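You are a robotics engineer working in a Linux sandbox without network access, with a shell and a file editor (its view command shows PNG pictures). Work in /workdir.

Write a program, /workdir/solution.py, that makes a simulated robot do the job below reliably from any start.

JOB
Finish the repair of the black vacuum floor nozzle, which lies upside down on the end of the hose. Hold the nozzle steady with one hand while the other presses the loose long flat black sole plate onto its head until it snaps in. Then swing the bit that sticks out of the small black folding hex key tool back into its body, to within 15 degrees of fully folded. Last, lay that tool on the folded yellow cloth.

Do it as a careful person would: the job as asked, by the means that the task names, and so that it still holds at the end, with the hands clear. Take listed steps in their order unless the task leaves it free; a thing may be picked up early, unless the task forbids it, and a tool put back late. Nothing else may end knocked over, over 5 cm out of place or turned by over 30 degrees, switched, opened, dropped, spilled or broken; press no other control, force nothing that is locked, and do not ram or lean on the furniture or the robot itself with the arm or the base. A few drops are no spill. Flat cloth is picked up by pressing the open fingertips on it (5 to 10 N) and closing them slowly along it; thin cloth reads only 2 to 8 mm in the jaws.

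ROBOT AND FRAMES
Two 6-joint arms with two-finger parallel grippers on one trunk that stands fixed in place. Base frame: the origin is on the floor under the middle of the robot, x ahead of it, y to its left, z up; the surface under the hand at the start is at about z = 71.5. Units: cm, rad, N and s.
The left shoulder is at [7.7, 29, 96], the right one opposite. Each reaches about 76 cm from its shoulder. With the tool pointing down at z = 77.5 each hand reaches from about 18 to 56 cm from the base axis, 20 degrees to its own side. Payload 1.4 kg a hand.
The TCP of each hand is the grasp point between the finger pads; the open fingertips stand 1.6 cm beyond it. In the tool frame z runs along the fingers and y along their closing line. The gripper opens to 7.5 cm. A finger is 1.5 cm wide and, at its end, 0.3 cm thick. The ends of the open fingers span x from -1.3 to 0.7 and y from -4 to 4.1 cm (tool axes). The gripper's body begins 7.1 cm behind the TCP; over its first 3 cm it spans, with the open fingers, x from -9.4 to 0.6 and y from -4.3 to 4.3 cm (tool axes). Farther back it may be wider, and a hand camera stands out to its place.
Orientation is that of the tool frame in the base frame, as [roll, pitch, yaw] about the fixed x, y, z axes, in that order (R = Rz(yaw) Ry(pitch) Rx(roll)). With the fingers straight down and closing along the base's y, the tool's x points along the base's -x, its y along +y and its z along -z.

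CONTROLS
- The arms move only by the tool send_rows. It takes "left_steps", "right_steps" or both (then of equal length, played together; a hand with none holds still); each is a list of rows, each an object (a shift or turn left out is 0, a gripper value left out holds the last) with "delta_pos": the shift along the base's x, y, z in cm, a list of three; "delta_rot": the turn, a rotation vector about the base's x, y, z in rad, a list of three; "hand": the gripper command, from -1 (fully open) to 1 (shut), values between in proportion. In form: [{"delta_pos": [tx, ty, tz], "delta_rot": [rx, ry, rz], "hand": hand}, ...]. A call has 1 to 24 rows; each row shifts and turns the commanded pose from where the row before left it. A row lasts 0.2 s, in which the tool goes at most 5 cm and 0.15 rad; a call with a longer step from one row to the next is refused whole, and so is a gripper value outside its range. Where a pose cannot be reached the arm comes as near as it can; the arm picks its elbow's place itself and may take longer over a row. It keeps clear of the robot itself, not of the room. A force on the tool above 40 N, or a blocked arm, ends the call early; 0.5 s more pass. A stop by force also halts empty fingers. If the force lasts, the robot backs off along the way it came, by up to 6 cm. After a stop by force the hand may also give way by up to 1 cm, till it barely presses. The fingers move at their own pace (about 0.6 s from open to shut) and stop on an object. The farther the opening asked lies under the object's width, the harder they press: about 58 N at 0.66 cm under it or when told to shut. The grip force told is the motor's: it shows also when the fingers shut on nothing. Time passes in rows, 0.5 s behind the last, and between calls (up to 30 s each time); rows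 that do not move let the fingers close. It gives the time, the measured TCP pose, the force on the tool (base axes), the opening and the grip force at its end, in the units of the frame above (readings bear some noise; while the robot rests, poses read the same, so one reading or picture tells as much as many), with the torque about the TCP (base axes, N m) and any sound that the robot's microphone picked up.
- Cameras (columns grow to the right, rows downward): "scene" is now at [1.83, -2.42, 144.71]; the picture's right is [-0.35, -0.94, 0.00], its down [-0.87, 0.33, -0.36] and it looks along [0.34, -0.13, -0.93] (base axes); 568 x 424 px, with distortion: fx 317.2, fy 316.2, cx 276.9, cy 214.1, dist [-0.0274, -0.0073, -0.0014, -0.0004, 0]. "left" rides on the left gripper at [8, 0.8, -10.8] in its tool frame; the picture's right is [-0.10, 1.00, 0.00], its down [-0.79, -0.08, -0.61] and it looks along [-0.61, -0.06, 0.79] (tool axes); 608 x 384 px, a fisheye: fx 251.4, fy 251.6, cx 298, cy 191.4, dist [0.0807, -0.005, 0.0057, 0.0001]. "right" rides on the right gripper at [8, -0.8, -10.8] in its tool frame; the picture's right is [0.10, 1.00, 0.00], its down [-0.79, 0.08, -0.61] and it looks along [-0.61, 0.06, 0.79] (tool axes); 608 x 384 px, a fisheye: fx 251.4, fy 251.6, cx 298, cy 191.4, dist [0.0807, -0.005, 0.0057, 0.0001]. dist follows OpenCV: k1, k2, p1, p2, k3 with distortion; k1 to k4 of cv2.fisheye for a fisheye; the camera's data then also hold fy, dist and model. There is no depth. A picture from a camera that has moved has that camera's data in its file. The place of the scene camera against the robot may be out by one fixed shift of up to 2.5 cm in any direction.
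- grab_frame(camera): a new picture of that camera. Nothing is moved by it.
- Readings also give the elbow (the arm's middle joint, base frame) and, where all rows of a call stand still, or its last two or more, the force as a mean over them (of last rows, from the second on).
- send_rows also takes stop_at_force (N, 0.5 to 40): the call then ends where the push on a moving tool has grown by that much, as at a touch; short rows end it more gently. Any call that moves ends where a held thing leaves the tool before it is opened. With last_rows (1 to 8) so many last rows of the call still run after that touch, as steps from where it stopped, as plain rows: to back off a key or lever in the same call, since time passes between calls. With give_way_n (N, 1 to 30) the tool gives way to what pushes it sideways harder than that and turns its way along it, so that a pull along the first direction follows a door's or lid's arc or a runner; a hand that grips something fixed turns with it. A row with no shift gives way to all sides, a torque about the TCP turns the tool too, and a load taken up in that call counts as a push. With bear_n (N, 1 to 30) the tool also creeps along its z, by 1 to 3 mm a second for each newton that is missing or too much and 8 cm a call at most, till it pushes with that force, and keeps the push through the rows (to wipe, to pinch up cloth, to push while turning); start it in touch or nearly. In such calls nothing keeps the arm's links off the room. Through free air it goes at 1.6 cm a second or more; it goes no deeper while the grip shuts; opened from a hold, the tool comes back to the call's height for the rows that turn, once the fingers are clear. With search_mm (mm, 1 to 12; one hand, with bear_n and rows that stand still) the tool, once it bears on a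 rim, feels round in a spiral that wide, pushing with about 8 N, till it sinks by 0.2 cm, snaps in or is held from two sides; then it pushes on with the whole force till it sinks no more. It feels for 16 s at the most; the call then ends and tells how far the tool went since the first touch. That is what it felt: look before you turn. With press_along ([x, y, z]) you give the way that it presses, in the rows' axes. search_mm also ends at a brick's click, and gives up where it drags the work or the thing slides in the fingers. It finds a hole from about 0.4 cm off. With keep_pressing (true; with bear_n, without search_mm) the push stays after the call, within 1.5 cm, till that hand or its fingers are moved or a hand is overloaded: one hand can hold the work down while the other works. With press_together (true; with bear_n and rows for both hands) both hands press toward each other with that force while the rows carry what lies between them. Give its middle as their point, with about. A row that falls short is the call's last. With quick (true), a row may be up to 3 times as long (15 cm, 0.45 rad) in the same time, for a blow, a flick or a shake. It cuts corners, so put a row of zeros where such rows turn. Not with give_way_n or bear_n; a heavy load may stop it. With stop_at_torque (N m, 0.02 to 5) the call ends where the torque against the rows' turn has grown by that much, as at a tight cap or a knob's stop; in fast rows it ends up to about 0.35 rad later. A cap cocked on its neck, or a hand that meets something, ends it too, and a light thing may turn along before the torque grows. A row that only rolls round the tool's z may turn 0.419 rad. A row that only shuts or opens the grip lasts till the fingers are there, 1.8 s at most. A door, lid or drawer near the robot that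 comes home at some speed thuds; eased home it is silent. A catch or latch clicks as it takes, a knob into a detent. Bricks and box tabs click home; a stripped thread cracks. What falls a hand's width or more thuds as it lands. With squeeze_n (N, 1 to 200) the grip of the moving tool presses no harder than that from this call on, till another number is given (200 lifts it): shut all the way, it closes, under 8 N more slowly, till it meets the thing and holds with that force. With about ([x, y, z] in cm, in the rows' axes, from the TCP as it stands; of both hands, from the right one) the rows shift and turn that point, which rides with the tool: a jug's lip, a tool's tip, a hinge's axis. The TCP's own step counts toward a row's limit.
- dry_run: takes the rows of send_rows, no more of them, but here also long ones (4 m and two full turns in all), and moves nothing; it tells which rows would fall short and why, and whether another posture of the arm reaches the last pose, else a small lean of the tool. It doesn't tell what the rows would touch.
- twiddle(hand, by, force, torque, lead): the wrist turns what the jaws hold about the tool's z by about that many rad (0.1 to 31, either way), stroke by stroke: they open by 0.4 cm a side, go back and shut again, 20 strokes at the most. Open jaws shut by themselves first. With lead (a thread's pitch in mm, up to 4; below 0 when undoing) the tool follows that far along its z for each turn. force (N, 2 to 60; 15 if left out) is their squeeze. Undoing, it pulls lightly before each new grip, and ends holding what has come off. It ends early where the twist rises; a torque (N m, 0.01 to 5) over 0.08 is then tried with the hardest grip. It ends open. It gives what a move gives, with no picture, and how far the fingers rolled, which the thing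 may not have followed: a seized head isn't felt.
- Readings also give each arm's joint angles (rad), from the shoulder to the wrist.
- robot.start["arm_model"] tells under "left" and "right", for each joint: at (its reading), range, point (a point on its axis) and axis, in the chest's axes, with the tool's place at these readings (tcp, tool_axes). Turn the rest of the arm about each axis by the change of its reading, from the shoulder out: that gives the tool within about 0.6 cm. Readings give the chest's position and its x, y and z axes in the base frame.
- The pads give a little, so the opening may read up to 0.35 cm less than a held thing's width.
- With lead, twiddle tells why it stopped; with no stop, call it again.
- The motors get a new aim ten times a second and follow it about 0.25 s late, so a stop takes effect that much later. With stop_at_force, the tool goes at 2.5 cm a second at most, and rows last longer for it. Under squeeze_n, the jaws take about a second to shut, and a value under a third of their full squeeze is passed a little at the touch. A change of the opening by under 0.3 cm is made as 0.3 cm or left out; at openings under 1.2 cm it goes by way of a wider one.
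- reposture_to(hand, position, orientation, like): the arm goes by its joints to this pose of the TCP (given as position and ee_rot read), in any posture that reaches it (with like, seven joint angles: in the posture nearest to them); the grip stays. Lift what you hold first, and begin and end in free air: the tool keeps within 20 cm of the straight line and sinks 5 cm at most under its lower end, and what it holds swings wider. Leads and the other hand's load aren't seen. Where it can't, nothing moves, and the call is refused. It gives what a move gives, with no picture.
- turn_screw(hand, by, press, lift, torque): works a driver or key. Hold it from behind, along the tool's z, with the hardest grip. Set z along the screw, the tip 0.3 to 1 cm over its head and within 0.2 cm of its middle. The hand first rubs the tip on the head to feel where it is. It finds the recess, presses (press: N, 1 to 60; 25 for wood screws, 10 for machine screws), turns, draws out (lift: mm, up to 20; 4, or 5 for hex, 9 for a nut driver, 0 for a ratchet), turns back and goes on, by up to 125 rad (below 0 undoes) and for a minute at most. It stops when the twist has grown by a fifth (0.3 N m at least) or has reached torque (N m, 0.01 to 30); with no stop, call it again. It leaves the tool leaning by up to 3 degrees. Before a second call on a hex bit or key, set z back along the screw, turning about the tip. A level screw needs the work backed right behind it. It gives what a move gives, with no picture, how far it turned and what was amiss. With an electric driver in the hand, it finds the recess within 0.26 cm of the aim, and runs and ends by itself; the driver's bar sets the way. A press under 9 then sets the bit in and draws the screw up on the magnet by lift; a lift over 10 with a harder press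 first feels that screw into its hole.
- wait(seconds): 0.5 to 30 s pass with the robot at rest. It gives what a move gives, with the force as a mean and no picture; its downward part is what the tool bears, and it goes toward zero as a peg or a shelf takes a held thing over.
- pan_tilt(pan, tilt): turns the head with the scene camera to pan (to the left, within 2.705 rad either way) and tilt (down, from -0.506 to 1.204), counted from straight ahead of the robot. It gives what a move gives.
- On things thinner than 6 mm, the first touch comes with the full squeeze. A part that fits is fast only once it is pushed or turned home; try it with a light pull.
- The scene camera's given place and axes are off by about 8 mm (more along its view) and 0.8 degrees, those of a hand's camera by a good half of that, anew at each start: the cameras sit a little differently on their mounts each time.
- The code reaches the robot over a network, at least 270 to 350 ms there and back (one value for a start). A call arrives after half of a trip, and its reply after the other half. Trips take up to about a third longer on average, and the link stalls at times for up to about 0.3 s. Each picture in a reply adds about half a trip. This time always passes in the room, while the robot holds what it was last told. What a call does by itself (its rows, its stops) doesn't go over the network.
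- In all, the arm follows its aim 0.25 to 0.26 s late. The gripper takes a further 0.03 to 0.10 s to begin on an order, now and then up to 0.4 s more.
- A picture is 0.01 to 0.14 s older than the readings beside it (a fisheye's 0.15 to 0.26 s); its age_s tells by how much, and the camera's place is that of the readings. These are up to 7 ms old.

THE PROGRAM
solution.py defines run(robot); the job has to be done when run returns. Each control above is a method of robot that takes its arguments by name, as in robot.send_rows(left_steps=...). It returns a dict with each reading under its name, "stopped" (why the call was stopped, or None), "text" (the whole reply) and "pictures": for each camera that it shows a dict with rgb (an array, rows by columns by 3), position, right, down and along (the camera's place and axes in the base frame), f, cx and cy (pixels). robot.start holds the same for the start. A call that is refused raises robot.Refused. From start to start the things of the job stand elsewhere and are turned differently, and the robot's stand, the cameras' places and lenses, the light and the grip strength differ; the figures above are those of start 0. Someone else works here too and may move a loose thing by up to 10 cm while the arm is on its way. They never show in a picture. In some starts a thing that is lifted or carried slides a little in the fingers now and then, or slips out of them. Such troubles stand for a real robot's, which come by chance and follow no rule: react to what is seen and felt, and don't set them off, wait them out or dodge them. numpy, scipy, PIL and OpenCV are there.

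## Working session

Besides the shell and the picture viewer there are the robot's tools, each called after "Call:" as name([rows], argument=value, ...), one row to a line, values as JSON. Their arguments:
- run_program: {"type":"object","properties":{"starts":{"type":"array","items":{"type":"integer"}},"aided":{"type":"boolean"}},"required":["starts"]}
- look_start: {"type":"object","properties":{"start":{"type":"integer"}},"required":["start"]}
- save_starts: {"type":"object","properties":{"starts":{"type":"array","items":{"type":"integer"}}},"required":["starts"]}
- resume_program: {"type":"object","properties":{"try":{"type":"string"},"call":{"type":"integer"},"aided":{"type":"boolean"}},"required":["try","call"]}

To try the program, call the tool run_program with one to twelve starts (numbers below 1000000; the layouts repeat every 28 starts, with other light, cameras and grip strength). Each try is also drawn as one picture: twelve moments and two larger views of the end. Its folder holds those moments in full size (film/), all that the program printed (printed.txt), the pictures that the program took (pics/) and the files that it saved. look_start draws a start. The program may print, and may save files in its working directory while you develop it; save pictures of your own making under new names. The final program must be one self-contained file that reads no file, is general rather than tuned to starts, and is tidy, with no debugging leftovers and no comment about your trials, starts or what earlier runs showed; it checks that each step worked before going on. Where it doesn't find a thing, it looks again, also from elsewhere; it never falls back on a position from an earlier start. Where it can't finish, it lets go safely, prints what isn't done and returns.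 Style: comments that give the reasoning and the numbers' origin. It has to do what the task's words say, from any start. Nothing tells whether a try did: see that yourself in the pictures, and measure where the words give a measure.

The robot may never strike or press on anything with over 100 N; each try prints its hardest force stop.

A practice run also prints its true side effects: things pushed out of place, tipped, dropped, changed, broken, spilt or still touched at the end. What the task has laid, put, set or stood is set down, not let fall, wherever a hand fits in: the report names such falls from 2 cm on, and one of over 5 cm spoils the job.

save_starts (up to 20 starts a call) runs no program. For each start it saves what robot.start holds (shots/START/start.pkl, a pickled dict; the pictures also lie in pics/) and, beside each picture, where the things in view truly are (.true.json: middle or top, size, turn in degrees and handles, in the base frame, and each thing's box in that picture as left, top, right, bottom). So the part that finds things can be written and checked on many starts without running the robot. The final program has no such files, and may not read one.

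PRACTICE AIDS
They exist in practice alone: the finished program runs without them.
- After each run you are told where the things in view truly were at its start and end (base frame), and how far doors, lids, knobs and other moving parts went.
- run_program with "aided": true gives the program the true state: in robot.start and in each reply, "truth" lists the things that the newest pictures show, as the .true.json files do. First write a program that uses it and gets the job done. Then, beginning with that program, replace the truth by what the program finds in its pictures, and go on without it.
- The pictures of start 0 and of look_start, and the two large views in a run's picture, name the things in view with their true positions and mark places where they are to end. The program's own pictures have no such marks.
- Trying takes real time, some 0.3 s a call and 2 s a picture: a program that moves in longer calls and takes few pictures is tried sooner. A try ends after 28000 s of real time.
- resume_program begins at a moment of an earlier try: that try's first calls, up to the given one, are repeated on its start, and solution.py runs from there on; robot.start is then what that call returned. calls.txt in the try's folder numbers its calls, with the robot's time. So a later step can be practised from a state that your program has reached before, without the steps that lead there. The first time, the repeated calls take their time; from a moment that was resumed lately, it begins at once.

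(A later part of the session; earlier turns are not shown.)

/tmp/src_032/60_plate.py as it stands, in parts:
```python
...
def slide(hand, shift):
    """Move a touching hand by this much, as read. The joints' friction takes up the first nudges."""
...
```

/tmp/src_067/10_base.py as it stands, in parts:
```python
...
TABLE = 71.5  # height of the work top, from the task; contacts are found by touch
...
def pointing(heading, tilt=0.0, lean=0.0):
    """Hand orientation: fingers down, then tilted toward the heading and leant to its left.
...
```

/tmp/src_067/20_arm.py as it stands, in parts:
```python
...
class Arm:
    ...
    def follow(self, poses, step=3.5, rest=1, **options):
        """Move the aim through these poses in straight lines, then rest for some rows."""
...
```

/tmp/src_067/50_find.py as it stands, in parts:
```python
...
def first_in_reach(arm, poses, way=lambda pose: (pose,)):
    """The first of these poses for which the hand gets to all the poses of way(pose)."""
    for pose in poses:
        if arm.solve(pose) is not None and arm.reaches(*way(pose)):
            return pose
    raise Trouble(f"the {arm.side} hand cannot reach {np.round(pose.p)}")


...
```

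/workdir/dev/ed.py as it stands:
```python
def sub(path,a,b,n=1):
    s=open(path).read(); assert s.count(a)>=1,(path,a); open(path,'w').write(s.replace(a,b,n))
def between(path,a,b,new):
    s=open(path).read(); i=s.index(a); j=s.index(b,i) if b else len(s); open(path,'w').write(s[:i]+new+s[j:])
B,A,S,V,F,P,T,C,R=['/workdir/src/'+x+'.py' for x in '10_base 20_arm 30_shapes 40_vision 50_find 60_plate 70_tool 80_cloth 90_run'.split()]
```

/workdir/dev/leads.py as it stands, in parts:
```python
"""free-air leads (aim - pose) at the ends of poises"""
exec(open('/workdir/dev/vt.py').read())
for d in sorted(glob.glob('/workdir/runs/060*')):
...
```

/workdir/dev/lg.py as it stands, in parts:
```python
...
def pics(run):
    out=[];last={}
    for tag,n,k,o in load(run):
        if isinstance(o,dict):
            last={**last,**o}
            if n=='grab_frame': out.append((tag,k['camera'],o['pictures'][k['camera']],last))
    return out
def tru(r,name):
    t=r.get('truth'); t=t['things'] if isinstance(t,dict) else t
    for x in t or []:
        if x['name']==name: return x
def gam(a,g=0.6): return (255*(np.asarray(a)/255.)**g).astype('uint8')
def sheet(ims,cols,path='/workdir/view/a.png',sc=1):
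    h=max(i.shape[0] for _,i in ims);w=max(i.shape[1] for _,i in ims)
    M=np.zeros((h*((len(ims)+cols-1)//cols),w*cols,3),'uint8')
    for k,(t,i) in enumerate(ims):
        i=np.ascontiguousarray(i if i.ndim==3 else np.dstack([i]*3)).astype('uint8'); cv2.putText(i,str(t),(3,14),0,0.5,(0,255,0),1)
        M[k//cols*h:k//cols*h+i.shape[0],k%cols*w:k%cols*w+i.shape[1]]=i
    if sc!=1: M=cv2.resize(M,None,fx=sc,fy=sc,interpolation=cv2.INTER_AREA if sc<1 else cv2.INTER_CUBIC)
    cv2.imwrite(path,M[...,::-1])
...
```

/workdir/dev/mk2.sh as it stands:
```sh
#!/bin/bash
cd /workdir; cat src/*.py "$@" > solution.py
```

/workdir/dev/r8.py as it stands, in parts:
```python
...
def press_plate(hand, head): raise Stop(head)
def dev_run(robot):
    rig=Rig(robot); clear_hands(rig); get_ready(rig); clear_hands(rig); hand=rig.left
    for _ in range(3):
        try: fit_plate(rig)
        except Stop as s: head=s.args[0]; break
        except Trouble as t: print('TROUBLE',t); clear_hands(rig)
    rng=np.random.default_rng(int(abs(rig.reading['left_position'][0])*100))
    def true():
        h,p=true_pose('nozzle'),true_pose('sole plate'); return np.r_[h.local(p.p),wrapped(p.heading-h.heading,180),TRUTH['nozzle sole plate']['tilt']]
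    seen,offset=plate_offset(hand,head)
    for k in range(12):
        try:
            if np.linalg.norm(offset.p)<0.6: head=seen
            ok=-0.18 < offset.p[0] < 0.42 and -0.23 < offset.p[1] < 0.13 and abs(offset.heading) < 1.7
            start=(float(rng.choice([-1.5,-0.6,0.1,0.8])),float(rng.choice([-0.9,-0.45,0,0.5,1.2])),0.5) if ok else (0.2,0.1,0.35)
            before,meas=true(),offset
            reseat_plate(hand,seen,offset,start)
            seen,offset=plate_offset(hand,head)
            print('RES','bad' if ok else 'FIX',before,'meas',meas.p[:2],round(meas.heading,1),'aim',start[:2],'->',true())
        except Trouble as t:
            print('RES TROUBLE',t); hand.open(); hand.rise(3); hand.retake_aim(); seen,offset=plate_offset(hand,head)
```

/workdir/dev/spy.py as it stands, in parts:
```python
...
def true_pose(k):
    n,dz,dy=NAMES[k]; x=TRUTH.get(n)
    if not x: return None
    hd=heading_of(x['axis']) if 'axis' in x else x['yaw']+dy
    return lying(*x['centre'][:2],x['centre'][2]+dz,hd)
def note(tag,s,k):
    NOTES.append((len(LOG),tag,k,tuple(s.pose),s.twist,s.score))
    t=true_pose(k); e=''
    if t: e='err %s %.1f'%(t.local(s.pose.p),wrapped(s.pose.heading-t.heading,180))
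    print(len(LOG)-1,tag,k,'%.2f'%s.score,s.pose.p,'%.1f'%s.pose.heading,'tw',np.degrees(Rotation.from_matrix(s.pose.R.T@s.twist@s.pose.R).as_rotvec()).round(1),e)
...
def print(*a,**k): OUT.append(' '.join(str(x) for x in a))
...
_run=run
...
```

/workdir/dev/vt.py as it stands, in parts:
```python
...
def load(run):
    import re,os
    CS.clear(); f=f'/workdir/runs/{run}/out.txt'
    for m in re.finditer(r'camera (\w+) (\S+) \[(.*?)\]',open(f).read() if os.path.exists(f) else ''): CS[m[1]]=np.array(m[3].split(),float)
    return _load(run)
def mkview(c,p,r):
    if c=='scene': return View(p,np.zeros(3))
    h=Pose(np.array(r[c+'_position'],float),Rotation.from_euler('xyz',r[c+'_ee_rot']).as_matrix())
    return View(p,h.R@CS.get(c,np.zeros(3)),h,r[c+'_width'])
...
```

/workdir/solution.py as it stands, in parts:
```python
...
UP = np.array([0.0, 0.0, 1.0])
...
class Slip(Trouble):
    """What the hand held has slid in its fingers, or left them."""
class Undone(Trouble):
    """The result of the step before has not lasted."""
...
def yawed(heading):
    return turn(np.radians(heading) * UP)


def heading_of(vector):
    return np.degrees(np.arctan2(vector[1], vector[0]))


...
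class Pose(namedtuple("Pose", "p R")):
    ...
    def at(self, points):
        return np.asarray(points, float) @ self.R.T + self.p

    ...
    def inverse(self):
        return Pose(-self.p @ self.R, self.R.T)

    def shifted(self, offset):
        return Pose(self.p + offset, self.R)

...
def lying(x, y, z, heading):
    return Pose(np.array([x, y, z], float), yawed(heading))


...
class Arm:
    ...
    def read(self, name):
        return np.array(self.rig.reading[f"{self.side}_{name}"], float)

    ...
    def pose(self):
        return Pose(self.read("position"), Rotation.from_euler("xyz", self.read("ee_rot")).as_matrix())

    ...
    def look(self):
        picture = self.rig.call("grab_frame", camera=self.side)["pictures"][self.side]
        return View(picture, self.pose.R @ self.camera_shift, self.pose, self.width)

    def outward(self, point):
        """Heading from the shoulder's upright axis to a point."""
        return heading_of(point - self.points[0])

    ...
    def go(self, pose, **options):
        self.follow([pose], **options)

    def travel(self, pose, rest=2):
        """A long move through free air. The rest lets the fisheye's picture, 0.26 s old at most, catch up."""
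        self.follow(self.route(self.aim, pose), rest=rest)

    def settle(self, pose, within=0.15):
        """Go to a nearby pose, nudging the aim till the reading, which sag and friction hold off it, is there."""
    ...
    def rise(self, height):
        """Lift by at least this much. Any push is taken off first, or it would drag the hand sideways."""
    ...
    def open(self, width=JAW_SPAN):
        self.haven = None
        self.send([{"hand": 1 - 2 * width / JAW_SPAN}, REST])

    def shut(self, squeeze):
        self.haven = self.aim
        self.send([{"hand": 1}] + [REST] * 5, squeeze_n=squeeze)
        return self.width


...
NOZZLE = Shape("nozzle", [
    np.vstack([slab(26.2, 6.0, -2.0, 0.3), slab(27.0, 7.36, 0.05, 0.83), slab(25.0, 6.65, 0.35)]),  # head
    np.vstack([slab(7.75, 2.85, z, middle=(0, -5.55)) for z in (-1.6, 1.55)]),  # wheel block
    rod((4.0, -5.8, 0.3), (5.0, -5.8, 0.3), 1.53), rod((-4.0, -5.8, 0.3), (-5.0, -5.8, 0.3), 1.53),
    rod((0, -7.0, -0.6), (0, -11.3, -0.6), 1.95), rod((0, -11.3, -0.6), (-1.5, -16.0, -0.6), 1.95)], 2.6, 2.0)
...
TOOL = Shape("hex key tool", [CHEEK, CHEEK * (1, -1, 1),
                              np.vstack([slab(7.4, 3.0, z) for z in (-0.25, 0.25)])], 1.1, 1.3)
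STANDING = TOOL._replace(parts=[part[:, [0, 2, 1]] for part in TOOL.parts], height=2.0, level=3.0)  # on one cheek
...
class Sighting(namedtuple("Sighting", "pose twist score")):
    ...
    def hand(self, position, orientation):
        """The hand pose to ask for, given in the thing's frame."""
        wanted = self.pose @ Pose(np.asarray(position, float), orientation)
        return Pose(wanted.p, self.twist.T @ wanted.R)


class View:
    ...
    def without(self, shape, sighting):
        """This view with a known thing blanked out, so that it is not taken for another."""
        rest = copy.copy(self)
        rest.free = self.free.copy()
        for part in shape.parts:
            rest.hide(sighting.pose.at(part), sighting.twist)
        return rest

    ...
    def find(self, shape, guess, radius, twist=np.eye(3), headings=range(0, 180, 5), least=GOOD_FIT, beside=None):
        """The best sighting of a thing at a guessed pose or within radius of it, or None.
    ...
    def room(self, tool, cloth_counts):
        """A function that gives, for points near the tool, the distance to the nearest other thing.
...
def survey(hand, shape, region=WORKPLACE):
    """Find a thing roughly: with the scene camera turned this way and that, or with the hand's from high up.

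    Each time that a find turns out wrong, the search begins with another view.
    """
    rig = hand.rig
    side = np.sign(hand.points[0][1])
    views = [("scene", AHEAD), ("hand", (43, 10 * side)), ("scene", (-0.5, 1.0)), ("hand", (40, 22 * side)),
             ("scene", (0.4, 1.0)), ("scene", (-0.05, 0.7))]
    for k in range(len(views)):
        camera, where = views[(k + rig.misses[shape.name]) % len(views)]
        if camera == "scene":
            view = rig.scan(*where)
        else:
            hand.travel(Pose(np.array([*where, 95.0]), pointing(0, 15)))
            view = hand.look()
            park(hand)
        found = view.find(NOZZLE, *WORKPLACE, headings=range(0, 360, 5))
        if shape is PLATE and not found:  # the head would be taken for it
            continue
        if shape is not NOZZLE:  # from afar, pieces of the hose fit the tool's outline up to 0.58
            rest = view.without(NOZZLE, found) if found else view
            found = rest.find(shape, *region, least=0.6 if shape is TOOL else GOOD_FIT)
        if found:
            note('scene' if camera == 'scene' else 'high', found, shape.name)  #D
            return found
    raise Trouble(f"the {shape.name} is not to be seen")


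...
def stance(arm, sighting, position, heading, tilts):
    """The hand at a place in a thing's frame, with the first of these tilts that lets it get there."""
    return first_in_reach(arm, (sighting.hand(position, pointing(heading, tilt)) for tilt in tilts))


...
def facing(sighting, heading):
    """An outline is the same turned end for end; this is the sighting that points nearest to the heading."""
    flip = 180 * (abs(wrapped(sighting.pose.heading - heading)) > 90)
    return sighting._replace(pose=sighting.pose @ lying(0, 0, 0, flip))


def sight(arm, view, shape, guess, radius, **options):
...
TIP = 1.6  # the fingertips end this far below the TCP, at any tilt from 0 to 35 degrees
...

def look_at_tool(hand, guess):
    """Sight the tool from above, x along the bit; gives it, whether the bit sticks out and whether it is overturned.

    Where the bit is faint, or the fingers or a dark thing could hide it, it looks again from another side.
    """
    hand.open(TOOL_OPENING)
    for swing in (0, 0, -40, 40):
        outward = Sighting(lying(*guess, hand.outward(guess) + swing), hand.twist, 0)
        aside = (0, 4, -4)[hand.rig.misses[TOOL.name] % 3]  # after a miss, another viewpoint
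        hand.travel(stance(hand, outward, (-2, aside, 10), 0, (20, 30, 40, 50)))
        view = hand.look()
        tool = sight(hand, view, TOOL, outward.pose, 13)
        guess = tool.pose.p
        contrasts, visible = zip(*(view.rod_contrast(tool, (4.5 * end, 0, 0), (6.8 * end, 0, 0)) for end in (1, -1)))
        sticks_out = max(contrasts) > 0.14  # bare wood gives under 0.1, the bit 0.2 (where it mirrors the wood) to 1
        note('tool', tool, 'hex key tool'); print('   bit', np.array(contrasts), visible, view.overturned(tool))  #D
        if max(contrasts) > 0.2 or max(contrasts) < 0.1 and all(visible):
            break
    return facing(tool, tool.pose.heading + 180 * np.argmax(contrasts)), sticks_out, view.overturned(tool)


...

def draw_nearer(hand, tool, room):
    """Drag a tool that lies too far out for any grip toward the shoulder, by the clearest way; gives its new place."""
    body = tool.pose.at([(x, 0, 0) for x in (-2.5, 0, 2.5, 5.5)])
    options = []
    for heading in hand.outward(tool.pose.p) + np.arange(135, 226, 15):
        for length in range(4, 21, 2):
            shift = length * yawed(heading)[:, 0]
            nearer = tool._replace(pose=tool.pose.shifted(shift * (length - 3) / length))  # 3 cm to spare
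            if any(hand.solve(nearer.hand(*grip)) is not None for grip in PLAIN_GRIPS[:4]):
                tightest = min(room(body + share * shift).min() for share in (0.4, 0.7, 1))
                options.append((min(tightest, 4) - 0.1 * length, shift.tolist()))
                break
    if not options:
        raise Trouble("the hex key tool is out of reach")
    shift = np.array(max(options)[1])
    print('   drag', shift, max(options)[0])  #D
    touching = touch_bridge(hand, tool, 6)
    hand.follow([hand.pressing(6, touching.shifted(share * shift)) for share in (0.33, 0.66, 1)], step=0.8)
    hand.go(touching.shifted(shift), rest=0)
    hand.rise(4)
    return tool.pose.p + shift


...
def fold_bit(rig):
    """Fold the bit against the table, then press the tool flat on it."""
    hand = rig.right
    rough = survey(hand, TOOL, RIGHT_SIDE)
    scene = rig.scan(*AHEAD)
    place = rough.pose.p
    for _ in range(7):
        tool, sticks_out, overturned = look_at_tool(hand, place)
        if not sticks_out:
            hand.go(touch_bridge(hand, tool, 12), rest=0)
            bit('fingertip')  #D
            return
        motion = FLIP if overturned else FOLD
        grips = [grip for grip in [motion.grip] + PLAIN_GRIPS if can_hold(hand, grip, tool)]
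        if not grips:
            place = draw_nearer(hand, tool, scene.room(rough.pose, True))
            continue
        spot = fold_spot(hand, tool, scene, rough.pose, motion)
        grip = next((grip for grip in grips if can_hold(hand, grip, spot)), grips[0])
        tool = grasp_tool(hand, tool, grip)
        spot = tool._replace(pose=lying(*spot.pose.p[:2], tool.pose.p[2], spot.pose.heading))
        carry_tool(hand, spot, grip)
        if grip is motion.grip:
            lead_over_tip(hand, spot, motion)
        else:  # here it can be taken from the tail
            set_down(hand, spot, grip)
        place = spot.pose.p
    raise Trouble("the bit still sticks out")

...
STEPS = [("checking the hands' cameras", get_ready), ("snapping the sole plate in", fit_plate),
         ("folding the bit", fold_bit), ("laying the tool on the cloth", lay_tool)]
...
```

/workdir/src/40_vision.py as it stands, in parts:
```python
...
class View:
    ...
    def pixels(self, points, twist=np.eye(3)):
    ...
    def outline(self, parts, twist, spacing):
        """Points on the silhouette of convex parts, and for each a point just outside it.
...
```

```bash
cd /workdir; python3 - <<'E'
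exec(open('dev/ed.py').read())
between(F,"        if shape is not NOZZLE:  # from afar","        if found:\n            note('scene'",
'''        rest = view.without(NOZZLE, found) if found else view
        if shape is TOOL:  # from afar, pieces of the hose fit these two outlines up to 0.58 and 0.71
            found = rest.find(TOOL, *region, least=0.6) or rest.find(STANDING, *region, least=0.75)
        elif shape is not NOZZLE:
            found = rest.find(shape, *region)
''')
sub(T,'''def look_at_tool(hand, guess):
''','''def topple(hand, tool, room):
    """Push over a tool that stands on one cheek, toward its roomier side. It tips once its top has gone 2 cm."""
    side = max((1, -1), key=lambda side: room(tool.pose.at([(x, 4.5 * side, 0) for x in (-3, 0, 3)])).min())
    heading = hand.outward(tool.pose.p) - tool.pose.heading
    # The fingertips pass 2.9 cm over the table: above the cloth, and 1.2 below the tool's top.
    start = stance(hand, tool, (0, -3.3 * side, 0.9 + TIP), heading, (10, 18, 26, 32, 38, 45))
    hand.shut(60)
    hand.travel(start.shifted(3 * UP), rest=0)
    hand.settle(start, within=0.3)
    hand.go(hand.aim.shifted(5.5 * side * tool.pose.R[:, 1]), step=0.8)
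    hand.rise(3)


def look_at_tool(hand, guess, room):
''')
sub(T,'''        tool = sight(hand, view, TOOL, outward.pose, 13)
''','''        standing = view.find(STANDING, outward.pose, 13, hand.twist, least=0.7)  # lying flat it fits up to 0.65
        if standing and not view.find(TOOL, standing.pose, 3, hand.twist, least=standing.score):
            note('standing', standing, 'hex key tool')  #D
            topple(hand, standing, room)
            raise Undone("the hex key tool had fallen onto its side")  # the knocks may have eased the bit out
        tool = sight(hand, view, TOOL, outward.pose, 13)
''')
sub(T,'''    place = rough.pose.p
    for _ in range(7):
        tool, sticks_out, overturned = look_at_tool(hand, place)''','''    place, room = rough.pose.p, scene.room(rough.pose, True)
    for _ in range(7):
        tool, sticks_out, overturned = look_at_tool(hand, place, room)''')
sub(T,"draw_nearer(hand, tool, scene.room(rough.pose, True))","draw_nearer(hand, tool, room)")
sub(C,"look_at_tool(hand, place)","look_at_tool(hand, place, scene.room(rough.pose, True))")
open('dev/r9.py','w').write('''
def dev_run(robot):
    """drop the folded tool on the cloth's edge once"""
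    global carry_tool
    STEPS[1]=('skip',lambda rig:None)
    rng=np.random.default_rng(int(abs(robot.start['left_position'][0])*1000+abs(robot.start['right_position'][1])*37))
    real=carry_tool; left=[1]
    def carry(hand,place,grip):
        if sys._getframe(1).f_code.co_name!='lay_tool' or not left: return real(hand,place,grip)
        left.pop(); c=true_pose('cloth')
        ax=max((c.R@yawed(a)[:,0] for a in (0,90,180,270)),key=lambda a:a@(hand.pose.p-c.p))
        off=rng.uniform(0,1.3); skew=rng.choice([0,0,0,15,-15,40]); al=rng.uniform(-3,3)
        p=c.p+(7.5+off)*ax+al*np.cross(UP,ax)
        goal=facing(place._replace(pose=lying(*p[:2],place.pose.p[2],heading_of(ax)+90+skew)),(hand.pose@grip.inverse()).heading)
        real(hand,goal,grip); hand.open(6.5); hand.rise(3); hand.look()
        builtins.print('drop',round(off,1),skew,{k:TRUTH['folding hex key tool'][k] for k in('centre','tilt','yaw')})
        raise Slip('dropped')
    carry_tool=carry
    _run(robot)
    builtins.print('end tilt',TRUTH['folding hex key tool']['tilt'])
''')
open('dev/r10.py','w').write('''
def dev_run(robot):
    STEPS[0]=('skip',lambda rig:None); STEPS[1]=('skip',lambda rig:None)
    real=STEPS[2][1]; first=[1]
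    STEPS[2]=('folding the bit',lambda rig: first.pop() if first else real(rig))
    _run(robot)
    builtins.print('end tilt',TRUTH['folding hex key tool']['tilt'])
''')
print('ok')
E
dev/mk2.sh dev/spy.py dev/r10.py; grep -c "STANDING" solution.py; python3 -c "import solution"
```

```text
ok
3
```

Call:
resume_program(try="067_start71017", call=233, aided=true)

```text
start 71017: the program ran to its end; ended at 676 s after 155 calls; force stops 0; side effects: none; picture: runs/069_start71017/film.png
truly, at the start (base frame, cm): vacuum floor nozzle middle [45.2, 2.1, 73.5], turned 105.0 degrees; nozzle head middle [53.7, 6.5, 72.8], turned to 0.0 degrees (shut -14.0, open 14.0); folding hex key tool middle [62.5, -10.3, 72.6], turned -11.0 degrees; folded cleaning cloth middle [39.6, -24.0, 72.5], turned -135.0 degrees; near nozzle wheel middle [46.4, 6.9, 74.4], turned to 0.0 degrees (shut 0.0, open 360.0); vacuum hose handle middle [30.8, -9.4, 73.4], turned 105.0 degrees; plastic chip middle [15.2, -22.7, 71.6], turned -165.0 degrees; far nozzle wheel middle [51.4, -0.5, 74.4], turned to 0.0 degrees (shut 0.0, open 360.0); steel parts dish middle [44.2, -40.7, 72.3], turned -131.0 degrees; nozzle sole plate middle [63.0, 14.9, 72.0], turned -135.0 degrees
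truly, at the end (base frame, cm): vacuum floor nozzle middle [45.0, 2.4, 73.5], turned 105.0 degrees; nozzle head middle [53.5, 6.8, 72.8], turned to 0.0 degrees (shut -14.0, open 14.0); fold-out cross-head bit middle [52.9, -7.1, 73.3], turned to 14.6 degrees (shut 0.0, open 180.0); folding hex key tool middle [51.7, -6.3, 73.5], turned -11.0 degrees; folded cleaning cloth middle [39.6, -24.0, 72.5], turned -135.0 degrees; steel parts dish middle [44.2, -40.7, 72.3], turned -131.0 degrees; plastic chip middle [15.2, -22.7, 71.6], turned -165.0 degrees; vacuum hose handle middle [30.7, -9.2, 73.4], turned 106.0 degrees; near nozzle wheel middle [46.2, 7.2, 74.4], turned to 0.0 degrees (shut 0.0, open 360.0)
truly, parts that move: nozzle head turns from -14 (shut) to 14 (open) degrees: 0 at the start, 0 to 0.1 on the way, 0 at the end; near nozzle wheel turns from 0 (shut) to 360 (open) degrees: 0 at the start, 0 to 0 on the way, 0 at the end; far nozzle wheel turns from 0 (shut) to 360 (open) degrees: 0 at the start, 0 to 0 on the way, 0 at the end; fan speed knob turns from 0 (shut) to 100 (open) degrees: 0 at the start, 0 to 0 on the way, 0 at the end; fold-out cross-head bit turns from 0 (shut) to 180 (open) degrees: 14.6 at the start, 14.6 to 14.6 on the way, 14.6 at the end; five millimetre hex key turns from 0 (shut) to 180 (open) degrees: 2.5 at the start, 2.5 to 2.5 on the way, 2.5 at the end; six millimetre hex key turns from 0 (shut) to 180 (open) degrees: 1.3 at the start, 1.3 to 1.3 on the way, 1.3 at the end; three millimetre hex key turns from 0 (shut) to 180 (open) degrees: 0.5 at the start, 0.5 to 0.5 on the way, 0.5 at the end
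end tilt 90
laying the tool on the cloth: the right hand does not see the hex key tool near [ 46. -12.  73.]
laying the tool on the cloth: the right hand does not see the hex key tool near [ 47. -12.  71.]
laying the tool on the cloth: the hex key tool had fallen onto its side
folding the bit: the hex key tool had fallen onto its side
folding the bit: the right hand does not see the hex key tool near [53. -5. 71.]
folding the bit: the right hand does not see the hex key tool near [53. -6. 72.]
folding the bit: the right hand does not see the hex key tool near [54. -6. 73.]
folding the bit: the right hand does not see the hex key tool near [52. -5. 72.]
folding the bit: the right hand does not see the hex key tool near [53. -6. 73.]
folding the bit: the right hand does not see the hex key tool near [52. -7. 72.]
Not done: folding the bit, laying the tool on the cloth.
```

```bash
cd /workdir; cat runs/069_start71017/out.txt | cut -c1-170 | head -24; cat > /tmp/t3.py <<'E'
exec(open('/workdir/dev/vt.py').read())
run=sys.argv[1]; ims=[]
for t,c,p,r in pics(run):
    if not t.startswith('look_at_tool'): continue
    tt=tru(r,'folding hex key tool'); v=mkview(c,p,r); g=lying(*tt['centre'],0)
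    real=v.mottled; v.mottled=lambda *a:True
    s=v.find(STANDING,g,13,least=0.2); f=v.find(TOOL,g,13,least=0.2)
    print(tt['centre'],tt['tilt'],[(round(float(x.score),2),x.pose.p.round(1),round(x.pose.heading),bool(real(x,True))) if x else None for x in (s,f)])
    im=gam(p['rgb'],0.7).copy()
    if s:
        pts,_,_=v.outline([s.pose.at(q) for q in STANDING.parts],s.twist,0.3)
        for a in v.pixels(pts,s.twist): cv2.circle(im,tuple(np.round(a).astype(int).tolist()),0,(0,255,0),-1)
    x,y=v.pixels(np.array(tt['centre'])).astype(int); y=max(y,75)
    ims.append((len(ims),cv2.resize(im[y-75:y+75,x-100:x+100],None,fx=1.6,fy=1.6,interpolation=cv2.INTER_CUBIC)))
sheet(ims[:8],4)
E
python3 /tmp/t3.py 069_start71017
python3 - <<'E'
exec(open('/workdir/dev/vt.py').read())
L=load('069_start71017')
for i,(t,n,k,o) in enumerate(L):
    if 'topple' in t and n=='send_rows':
        x=tru(o,'folding hex key tool'); print(i,t,np.array(o['right_position']),np.array(o['right_force']),x and (x['centre'],x['tilt']))
E
```

```text
2 scene cloth 0.95 [ 41.5 -23.5  73.5] 50.0 tw [0. 0. 0.] err [-1.7   0.99  0.  ] 5.0
4 scene hex key tool 0.89 [ 46.   -12.1   73.36] 131.1 tw [ 0.  0. -0.] err [ 0.23 -1.9  -0.14] 42.1
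laying the tool on the cloth: the right hand does not see the hex key tool near [ 46. -12.  73.]
14 scene cloth 0.95 [ 41.5 -23.5  73.5] 50.0 tw [0. 0. 0.] err [-1.7   0.99  0.  ] 5.0
18 high hex key tool 0.92 [ 43.24 -12.63  72.77] 123.9 tw [ 0.8 -1.1 -3. ] err [-0.34  0.85 -0.73] 34.9
24 tool hex key tool 0.57 [ 46.76 -12.06  70.76] 136.3 tw [-0.7  3.7  2.6] err [ 0.29 -2.65 -2.74] 47.3
   bit [0.05 0.13] (np.True_, np.False_) False
laying the tool on the cloth: the right hand does not see the hex key tool near [ 47. -12.  71.]
33 scene cloth 0.95 [ 41.5 -23.5  73.5] 50.0 tw [0. 0. 0.] err [-1.7   0.99  0.  ] 5.0
35 scene hex key tool 0.93 [ 45.79 -12.81  73.3 ] 131.3 tw [ 0.  0. -0.] err [-0.48 -1.7  -0.2 ] 42.3
41 standing hex key tool 0.74 [ 44.13 -12.16  72.44] 131.4 tw [-1.2  0.8  2.4] err [ 0.14 -0.03 -1.06] 42.4
laying the tool on the cloth: the hex key tool had fallen onto its side
55 scene hex key tool 0.82 [49.58 -9.96 73.31] -48.0 tw [ 0. -0. -0.] err [-0.25 -1.66 -0.19] 53.0
61 standing hex key tool 0.73 [48.01 -9.28 72.52] 131.6 tw [-1.2  0.6  2.4] err [ 0.12  0.01 -0.98] 52.6
folding the bit: the hex key tool had fallen onto its side
75 scene hex key tool 0.84 [53.15 -6.66 73.29] 131.6 tw [-0.  0.  0.] err [-0.07 -1.49 -0.21] 52.6
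81 tool hex key tool 0.53 [52.82 -5.36 71.41] -52.9 tw [ 1.7 -0.3  1. ] err [ 1.13 -0.92 -2.09] 48.1
   bit [-0.03  0.06] (np.True_, np.False_) True
folding the bit: the right hand does not see the hex key tool near [53. -5. 71.]
92 high hex key tool 0.74 [53.01 -5.95 71.82] -61.6 tw [ 1.1  2.9 -2.6] err [ 0.59 -1.22 -1.68] 39.4
folding the bit: the right hand does not see the hex key tool near [53. -6. 72.]
107 scene hex key tool 0.90 [54.09 -6.32 73.32] 132.4 tw [-0.  0.  0.] err [ 0.43 -2.35 -0.18] 53.4
folding the bit: the right hand does not see the hex key tool near [54. -6. 73.]
117 scene hex key tool 0.82 [54.06 -6.32 73.33] -47.9 tw [ 0. -0. -0.] err [ 0.44 -2.32 -0.17] 53.1
[44.1, -12.3, 73.5] 90 [(0.68, array([ 44.2, -12.4,  72.5]), 131, True), (0.58, array([58.9, -1.8, 72.7]), 116, False)]
[44.1, -12.3, 73.5] 90 [(0.7, array([ 44.5, -12.3,  72.8]), -45, True), (0.57, array([ 46.5, -12. ,  70.6]), 134, True)]
[44.1, -12.3, 73.5] 90 [(0.66, array([ 43.8, -12.4,  72.6]), 125, True), (0.4, array([ 45.9, -11.8,  70.4]), 133, True)]
[44.1, -12.3, 73.5] 90 [(0.72, array([ 44.3, -11.9,  72.6]), 124, True), (0.55, array([ 45. , -11. ,  71.5]), 121, True)]
[48.0, -9.4, 73.5] 90 [(0.74, array([48.2, -9. , 72.7]), 124, True), (0.6, array([49. , -8.2, 71.4]), 122, True)]
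[51.7, -6.3, 73.5] 90 [(0.65, array([51.8, -5.9, 72.9]), -54, True), (0.56, array([52.4, -5.4, 71.4]), 129, True)]
[51.7, -6.3, 73.5] 90 [(0.52, array([51.8, -5.8, 72.9]), 124, True), (0.46, array([52.3, -5.1, 71.9]), -58, True)]
[51.7, -6.3, 73.5] 90 [(0.68, array([51.7, -5.9, 72.8]), -56, True), (0.46, array([60.4, -0.5, 72.3]), 116, False)]
[51.7, -6.3, 73.5] 90 [(0.77, array([51.3, -6.1, 72.6]), 123, True), (0.41, array([52.8, -5.4, 70.4]), 130, True)]
[51.7, -6.3, 73.5] 90 [(0.64, array([51.8, -5.9, 72.9]), -57, True), (0.48, array([52.7, -5.3, 71.2]), -56, True)]
[51.7, -6.3, 73.5] 90 [(0.6, array([51.8, -5.8, 72.9]), 124, True), (0.51, array([52.3, -5. , 72. ]), -58, True)]
[51.7, -6.3, 73.5] 90 [(0.66, array([52. , -6.1, 72.8]), 131, True), (0.35, array([53.4, -6.4, 71.6]), 133, True)]
[51.7, -6.3, 73.5] 90 [(0.65, array([51.7, -6.2, 72.7]), 128, True), (0.44, array([60.6, -0.4, 72.2]), 117, False)]
[51.7, -6.3, 73.5] 90 [(0.66, array([51.7, -6.4, 72.6]), 123, True), (0.38, array([53. , -6.2, 71.8]), 133, True)]
43 shut<topple [ 45.26 -17.4   83.4 ] [-3.3 -0.6  0.1] ([44.1, -12.3, 73.5], 90)
44 travel<topple [ 41.52 -14.19  78.08] [-1.3 -2.4  0.7] ([44.1, -12.3, 73.5], 90)
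45 settle<topple [ 41.84 -14.3   75.23] [-1.2 -1.1  1.7] ([44.1, -12.3, 73.5], 90)
46 settle<topple [ 41.83 -14.22  75.12] [0.5 0.4 2.6] ([44.1, -12.3, 73.5], 90)
47 topple<look_at_tool [ 45.66 -11.22  75.22] [-5.1 -3.7  2.5] ([48.0, -9.4, 73.5], 90)
48 rise<topple [ 45.36 -11.38  77.56] [ 1.6  0.6 -1.8] ([48.0, -9.4, 73.5], 90)
49 rise<topple [ 45.41 -11.35  78.48] [ 0.3 -0.4 -2.2] ([48.0, -9.4, 73.5], 90)
63 shut<topple [ 49.42 -14.55  83.66] [-2.4 -0.7  0.5] ([48.0, -9.4, 73.5], 90)
64 travel<topple [ 45.66 -11.48  78.1 ] [-2.9 -1.8  0.8] ([48.0, -9.4, 73.5], 90)
65 settle<topple [ 45.77 -11.36  75.46] [1.7 0.2 1.6] ([48.0, -9.4, 73.5], 90)
66 settle<topple [ 45.43 -11.44  74.87] [ 0.  -0.5  1.2] ([48.0, -9.4, 73.5], 90)
67 topple<look_at_tool [49.17 -8.13 74.97] [-7.  -4.2  1.9] ([51.7, -6.2, 73.6], 90)
68 rise<topple [48.87 -8.34 77.35] [ 4.4  2.2 -1.7] ([51.7, -6.3, 73.5], 90)
69 rise<topple [48.83 -8.37 78.05] [ 1.  -0.7 -1.1] ([51.7, -6.3, 73.5], 90)
```

View /workdir/view/a.png

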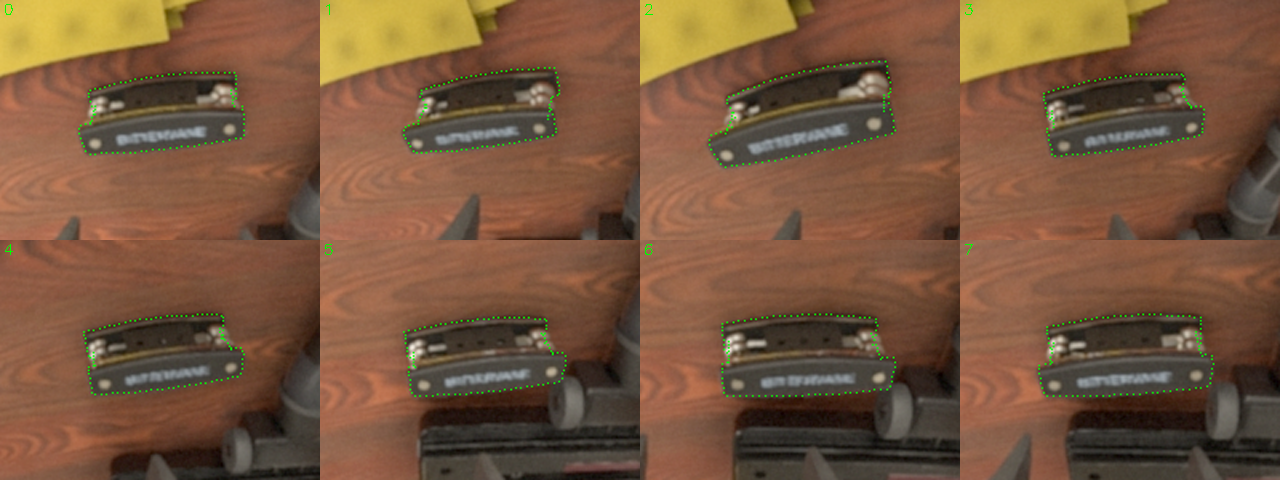

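```bash
cd /workdir; python3 - <<'E'
exec(open('dev/ed.py').read())
between(T,'def topple(hand, tool, room):','def look_at_tool(','''def topple(hand, tool, room):
    """Push over a tool that stands on one cheek, toward its roomier side.

    It tips once its top has gone 2 cm. That top edge rises as it goes, so the fingers rise too, or it would only slide.
    """
    side = max((1, -1), key=lambda side: room(tool.pose.at([(x, 4.5 * side, 0) for x in (-3, 0, 3)])).min())
    push = side * tool.pose.R[:, 1]
    height = TABLE + 2.6 + TIP - tool.pose.p[2]  # the fingertips pass over the cloth, and 1.5 under the tool's top
    headings = (0, 180, hand.outward(tool.pose.p) - tool.pose.heading)  # best along it: the fingers' sides are steep
    start = first_in_reach(hand, (tool.hand((0, -2.8 * side, height), pointing(heading, tilt))
                                  for heading in headings for tilt in (10, 26, 38)),
                           lambda pose: (pose.shifted(3 * UP), pose, pose.shifted(4.5 * push + 1.5 * UP)))
    hand.shut(60)
    hand.travel(start.shifted(3 * UP), rest=0)
    hand.settle(start, within=0.3)
    hand.follow([hand.aim.shifted(push), hand.aim.shifted(4.5 * push + 1.5 * UP)], step=0.6)
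    hand.rise(2)


''')
sub(T,"hand.twist, least=0.7)  # lying flat it fits up to 0.65\n        if standing and not view.find(TOOL, standing.pose, 3, hand.twist, least=standing.score):",
"hand.twist, least=0.55)\n        if standing and not view.find(TOOL, outward.pose, 13, hand.twist, least=standing.score):  # the better fit tells")
print('ok')
E
dev/mk2.sh dev/spy.py dev/r10.py; python3 -c "import solution"
cat > /tmp/t4.py <<'E'
exec(open('/workdir/dev/vt.py').read())
L=load(sys.argv[1])
for i,(t,n,k,o) in enumerate(L):
    if 'topple' in t and n=='send_rows' and not t.startswith('settle'):
        x=tru(o,'folding hex key tool'); print(i,t,np.array(o['right_position']),np.array(o['right_force']),x and (x['centre'],x['tilt']))
E
```

```text
ok
```

Call:
resume_program(try="067_start71017", call=233, aided=true)

```text
start 71017: the program ran to its end; ended at 520 s after 91 calls; force stops 0; side effects: none; picture: runs/070_start71017/film.png
truly, at the start (base frame, cm): vacuum floor nozzle middle [45.2, 2.1, 73.5], turned 105.0 degrees; nozzle head middle [53.7, 6.5, 72.8], turned to 0.0 degrees (shut -14.0, open 14.0); folding hex key tool middle [62.5, -10.3, 72.6], turned -11.0 degrees; folded cleaning cloth middle [39.6, -24.0, 72.5], turned -135.0 degrees; near nozzle wheel middle [46.4, 6.9, 74.4], turned to 0.0 degrees (shut 0.0, open 360.0); vacuum hose handle middle [30.8, -9.4, 73.4], turned 105.0 degrees; plastic chip middle [15.2, -22.7, 71.6], turned -165.0 degrees; far nozzle wheel middle [51.4, -0.5, 74.4], turned to 0.0 degrees (shut 0.0, open 360.0); steel parts dish middle [44.2, -40.7, 72.3], turned -131.0 degrees; nozzle sole plate middle [63.0, 14.9, 72.0], turned -135.0 degrees
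truly, at the end (base frame, cm): vacuum floor nozzle middle [45.0, 2.4, 73.5], turned 105.0 degrees; nozzle head middle [53.5, 6.8, 72.8], turned to 0.0 degrees (shut -14.0, open 14.0); fold-out cross-head bit middle [35.6, -24.1, 74.5], turned to 6.2 degrees (shut 0.0, open 180.0); folding hex key tool middle [36.9, -23.9, 74.6], turned 108.0 degrees; folded cleaning cloth middle [39.5, -23.7, 72.5], turned -135.0 degrees; two millimetre hex key middle [35.2, -25.4, 74.7], turned to 2.5 degrees (shut 0.0, open 180.0); three millimetre hex key middle [34.7, -23.6, 74.7], turned to 0.6 degrees (shut 0.0, open 180.0); steel parts dish middle [44.2, -40.7, 72.3], turned -131.0 degrees; four millimetre hex key middle [39.2, -24.1, 74.6], turned to 3.9 degrees (shut 0.0, open 180.0); five millimetre hex key middle [39.0, -23.5, 74.6], turned to 2.6 degrees (shut 0.0, open 180.0); six millimetre hex key middle [38.8, -22.7, 74.6], turned to 1.4 degrees (shut 0.0, open 180.0); grit crumb middle [55.8, -28.4, 71.8], turned 16.0 degrees; grit crumb middle [57.5, -30.7, 71.8], turned 5.0 degrees; vacuum hose handle middle [30.7, -9.2, 73.4], turned 106.0 degrees; grit crumb middle [57.8, -27.0, 71.7], turned 153.0 degrees; grit crumb middle [59.2, -28.7, 71.8], turned -118.0 degrees
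truly, parts that move: nozzle head turns from -14 (shut) to 14 (open) degrees: 0 at the start, 0 to 0 on the way, 0 at the end; near nozzle wheel turns from 0 (shut) to 360 (open) degrees: 0 at the start, 0 to 0 on the way, 0 at the end; far nozzle wheel turns from 0 (shut) to 360 (open) degrees: 0 at the start, 0 to 0 on the way, 0 at the end; fold-out cross-head bit turns from 0 (shut) to 180 (open) degrees: 14.6 at the start, 6.1 to 14.6 on the way, 6.2 at the end; three millimetre hex key turns from 0 (shut) to 180 (open) degrees: 0.5 at the start, 0.5 to 0.6 on the way, 0.6 at the end; four millimetre hex key turns from 0 (shut) to 180 (open) degrees: 3.3 at the start, 3.3 to 3.9 on the way, 3.9 at the end; five millimetre hex key turns from 0 (shut) to 180 (open) degrees: 2.5 at the start, 2.5 to 2.6 on the way, 2.6 at the end; six millimetre hex key turns from 0 (shut) to 180 (open) degrees: 1.3 at the start, 1.3 to 1.4 on the way, 1.4 at the end
end tilt 1
laying the tool on the cloth: the hex key tool had fallen onto its side
Done: the sole plate is snapped in, and the folded tool lies on the cloth.
```

```bash
cd /workdir; python3 /tmp/t4.py 070_start71017; cut -c1-150 runs/070_start71017/out.txt | head -30
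```

```text
12 shut<topple [ 43.44 -12.7   83.46] [-1.  -1.3  1. ] ([44.1, -12.3, 73.5], 90)
13 travel<topple [ 41.89 -13.92  78.97] [1.4 1.1 0.6] ([44.1, -12.3, 73.5], 90)
15 topple<look_at_tool [ 45.35 -11.43  77.15] [-3.5 -2.8  0.9] ([46.1, -10.6, 72.6], 1)
16 rise<topple [ 44.57 -11.54  78.45] [-0.4 -1.  -2.2] ([46.1, -10.6, 72.6], 1)
17 rise<topple [ 44.63 -11.37  79.42] [ 0.2 -0.7 -2.6] ([46.1, -10.6, 72.6], 1)
2 scene cloth 0.95 [ 41.5 -23.5  73.5] 50.0 tw [0. 0. 0.] err [-1.7   0.99  0.  ] 5.0
4 scene hex key tool 0.90 [ 45.97 -12.06  73.35] -49.0 tw [-0. -0. -0.] err [ 0.28 -1.86 -0.15] 42.0
10 standing hex key tool 0.66 [ 44.13 -12.35  72.55] 130.0 tw [-0.   0.2  1.3] err [-0.05 -0.04 -0.95] 41.0
laying the tool on the cloth: the hex key tool had fallen onto its side
24 scene hex key tool 0.81 [ 48.3  -10.61  72.35] 135.6 tw [-0.  0.  0.] err [ 1.54  1.57 -0.25] 1.6
30 tool hex key tool 0.79 [ 46.11 -10.35  71.58] 133.0 tw [-0.3 -0.9  0.2] err [-0.18  0.18 -1.02] -1.0
   bit [0.04 0.02] (np.True_, np.True_) False
33 near hex key tool 0.76 [ 45.93 -10.26  71.75] 133.0 tw [-0.4 -1.5  0.2] err [-0.36  0.12 -0.85] -1.0
   bridge [-0.16  0.02  0.72] [-0.6  0.1 21.4]
43 fingertip TRUE bit 6.1 ([46.1, -10.6, 72.6], -136.0, 1)
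49 scene cloth 0.94 [ 41.5 -23.5  73.5] 50.0 tw [0. 0. 0.] err [-1.7   0.99  0.  ] 5.0
51 scene hex key tool 0.79 [ 48.3  -10.58  72.34] -44.9 tw [ 0. -0. -0.] err [ 1.51  1.6  -0.26] 1.1
57 tool hex key tool 0.76 [ 46.11 -10.03  71.56] 127.9 tw [-0.6 -2.5 -3.7] err [-0.41  0.4  -1.04] -6.1
   bit [0.05 0.03] (np.True_, np.True_) False
60 near hex key tool 0.71 [ 45.91 -10.58  72.09] 129.3 tw [-1.4 -3.8 -3.8] err [-0.14 -0.12 -0.51] -4.7
   felt [0.06 0.11 0.58] [-3.5 -2.1  9.2]
   hold 0.61 0.03
   hold 0.06 0.05
73 cloth cloth 0.43 [ 38.5 -23.5  73.5] 40.0 tw [ 3.8 -1.4 -3.8] err [ 0.42 -1.13  0.  ] -5.0
   hold 0.99 0.13
   hold 0.87 0.12
79 cloth cloth 0.45 [ 37.5 -24.   73.5] 40.0 tw [ 3.8 -1.4 -3.8] err [ 1.48 -1.48  0.  ] -5.0
82 setdown TRUE bit 6.2 ([36.9, -24.2, 74.6], 107.0, 5)
89 tool hex key tool 0.71 [ 37.13 -23.37  74.11] 14.8 tw [ 3.9 -3.3 -1.4] err [-0.38 -0.43 -0.49] -3.2
   bit [0. 0.] (np.True_, np.True_) False
Done: the sole plate is snapped in, and the folded tool lies on the cloth.
```

```bash
cd /workdir; dev/mk2.sh dev/spy.py dev/r9.py; python3 -c "import solution" && grep -c "dropped'" solution.py
```

```text
1
```

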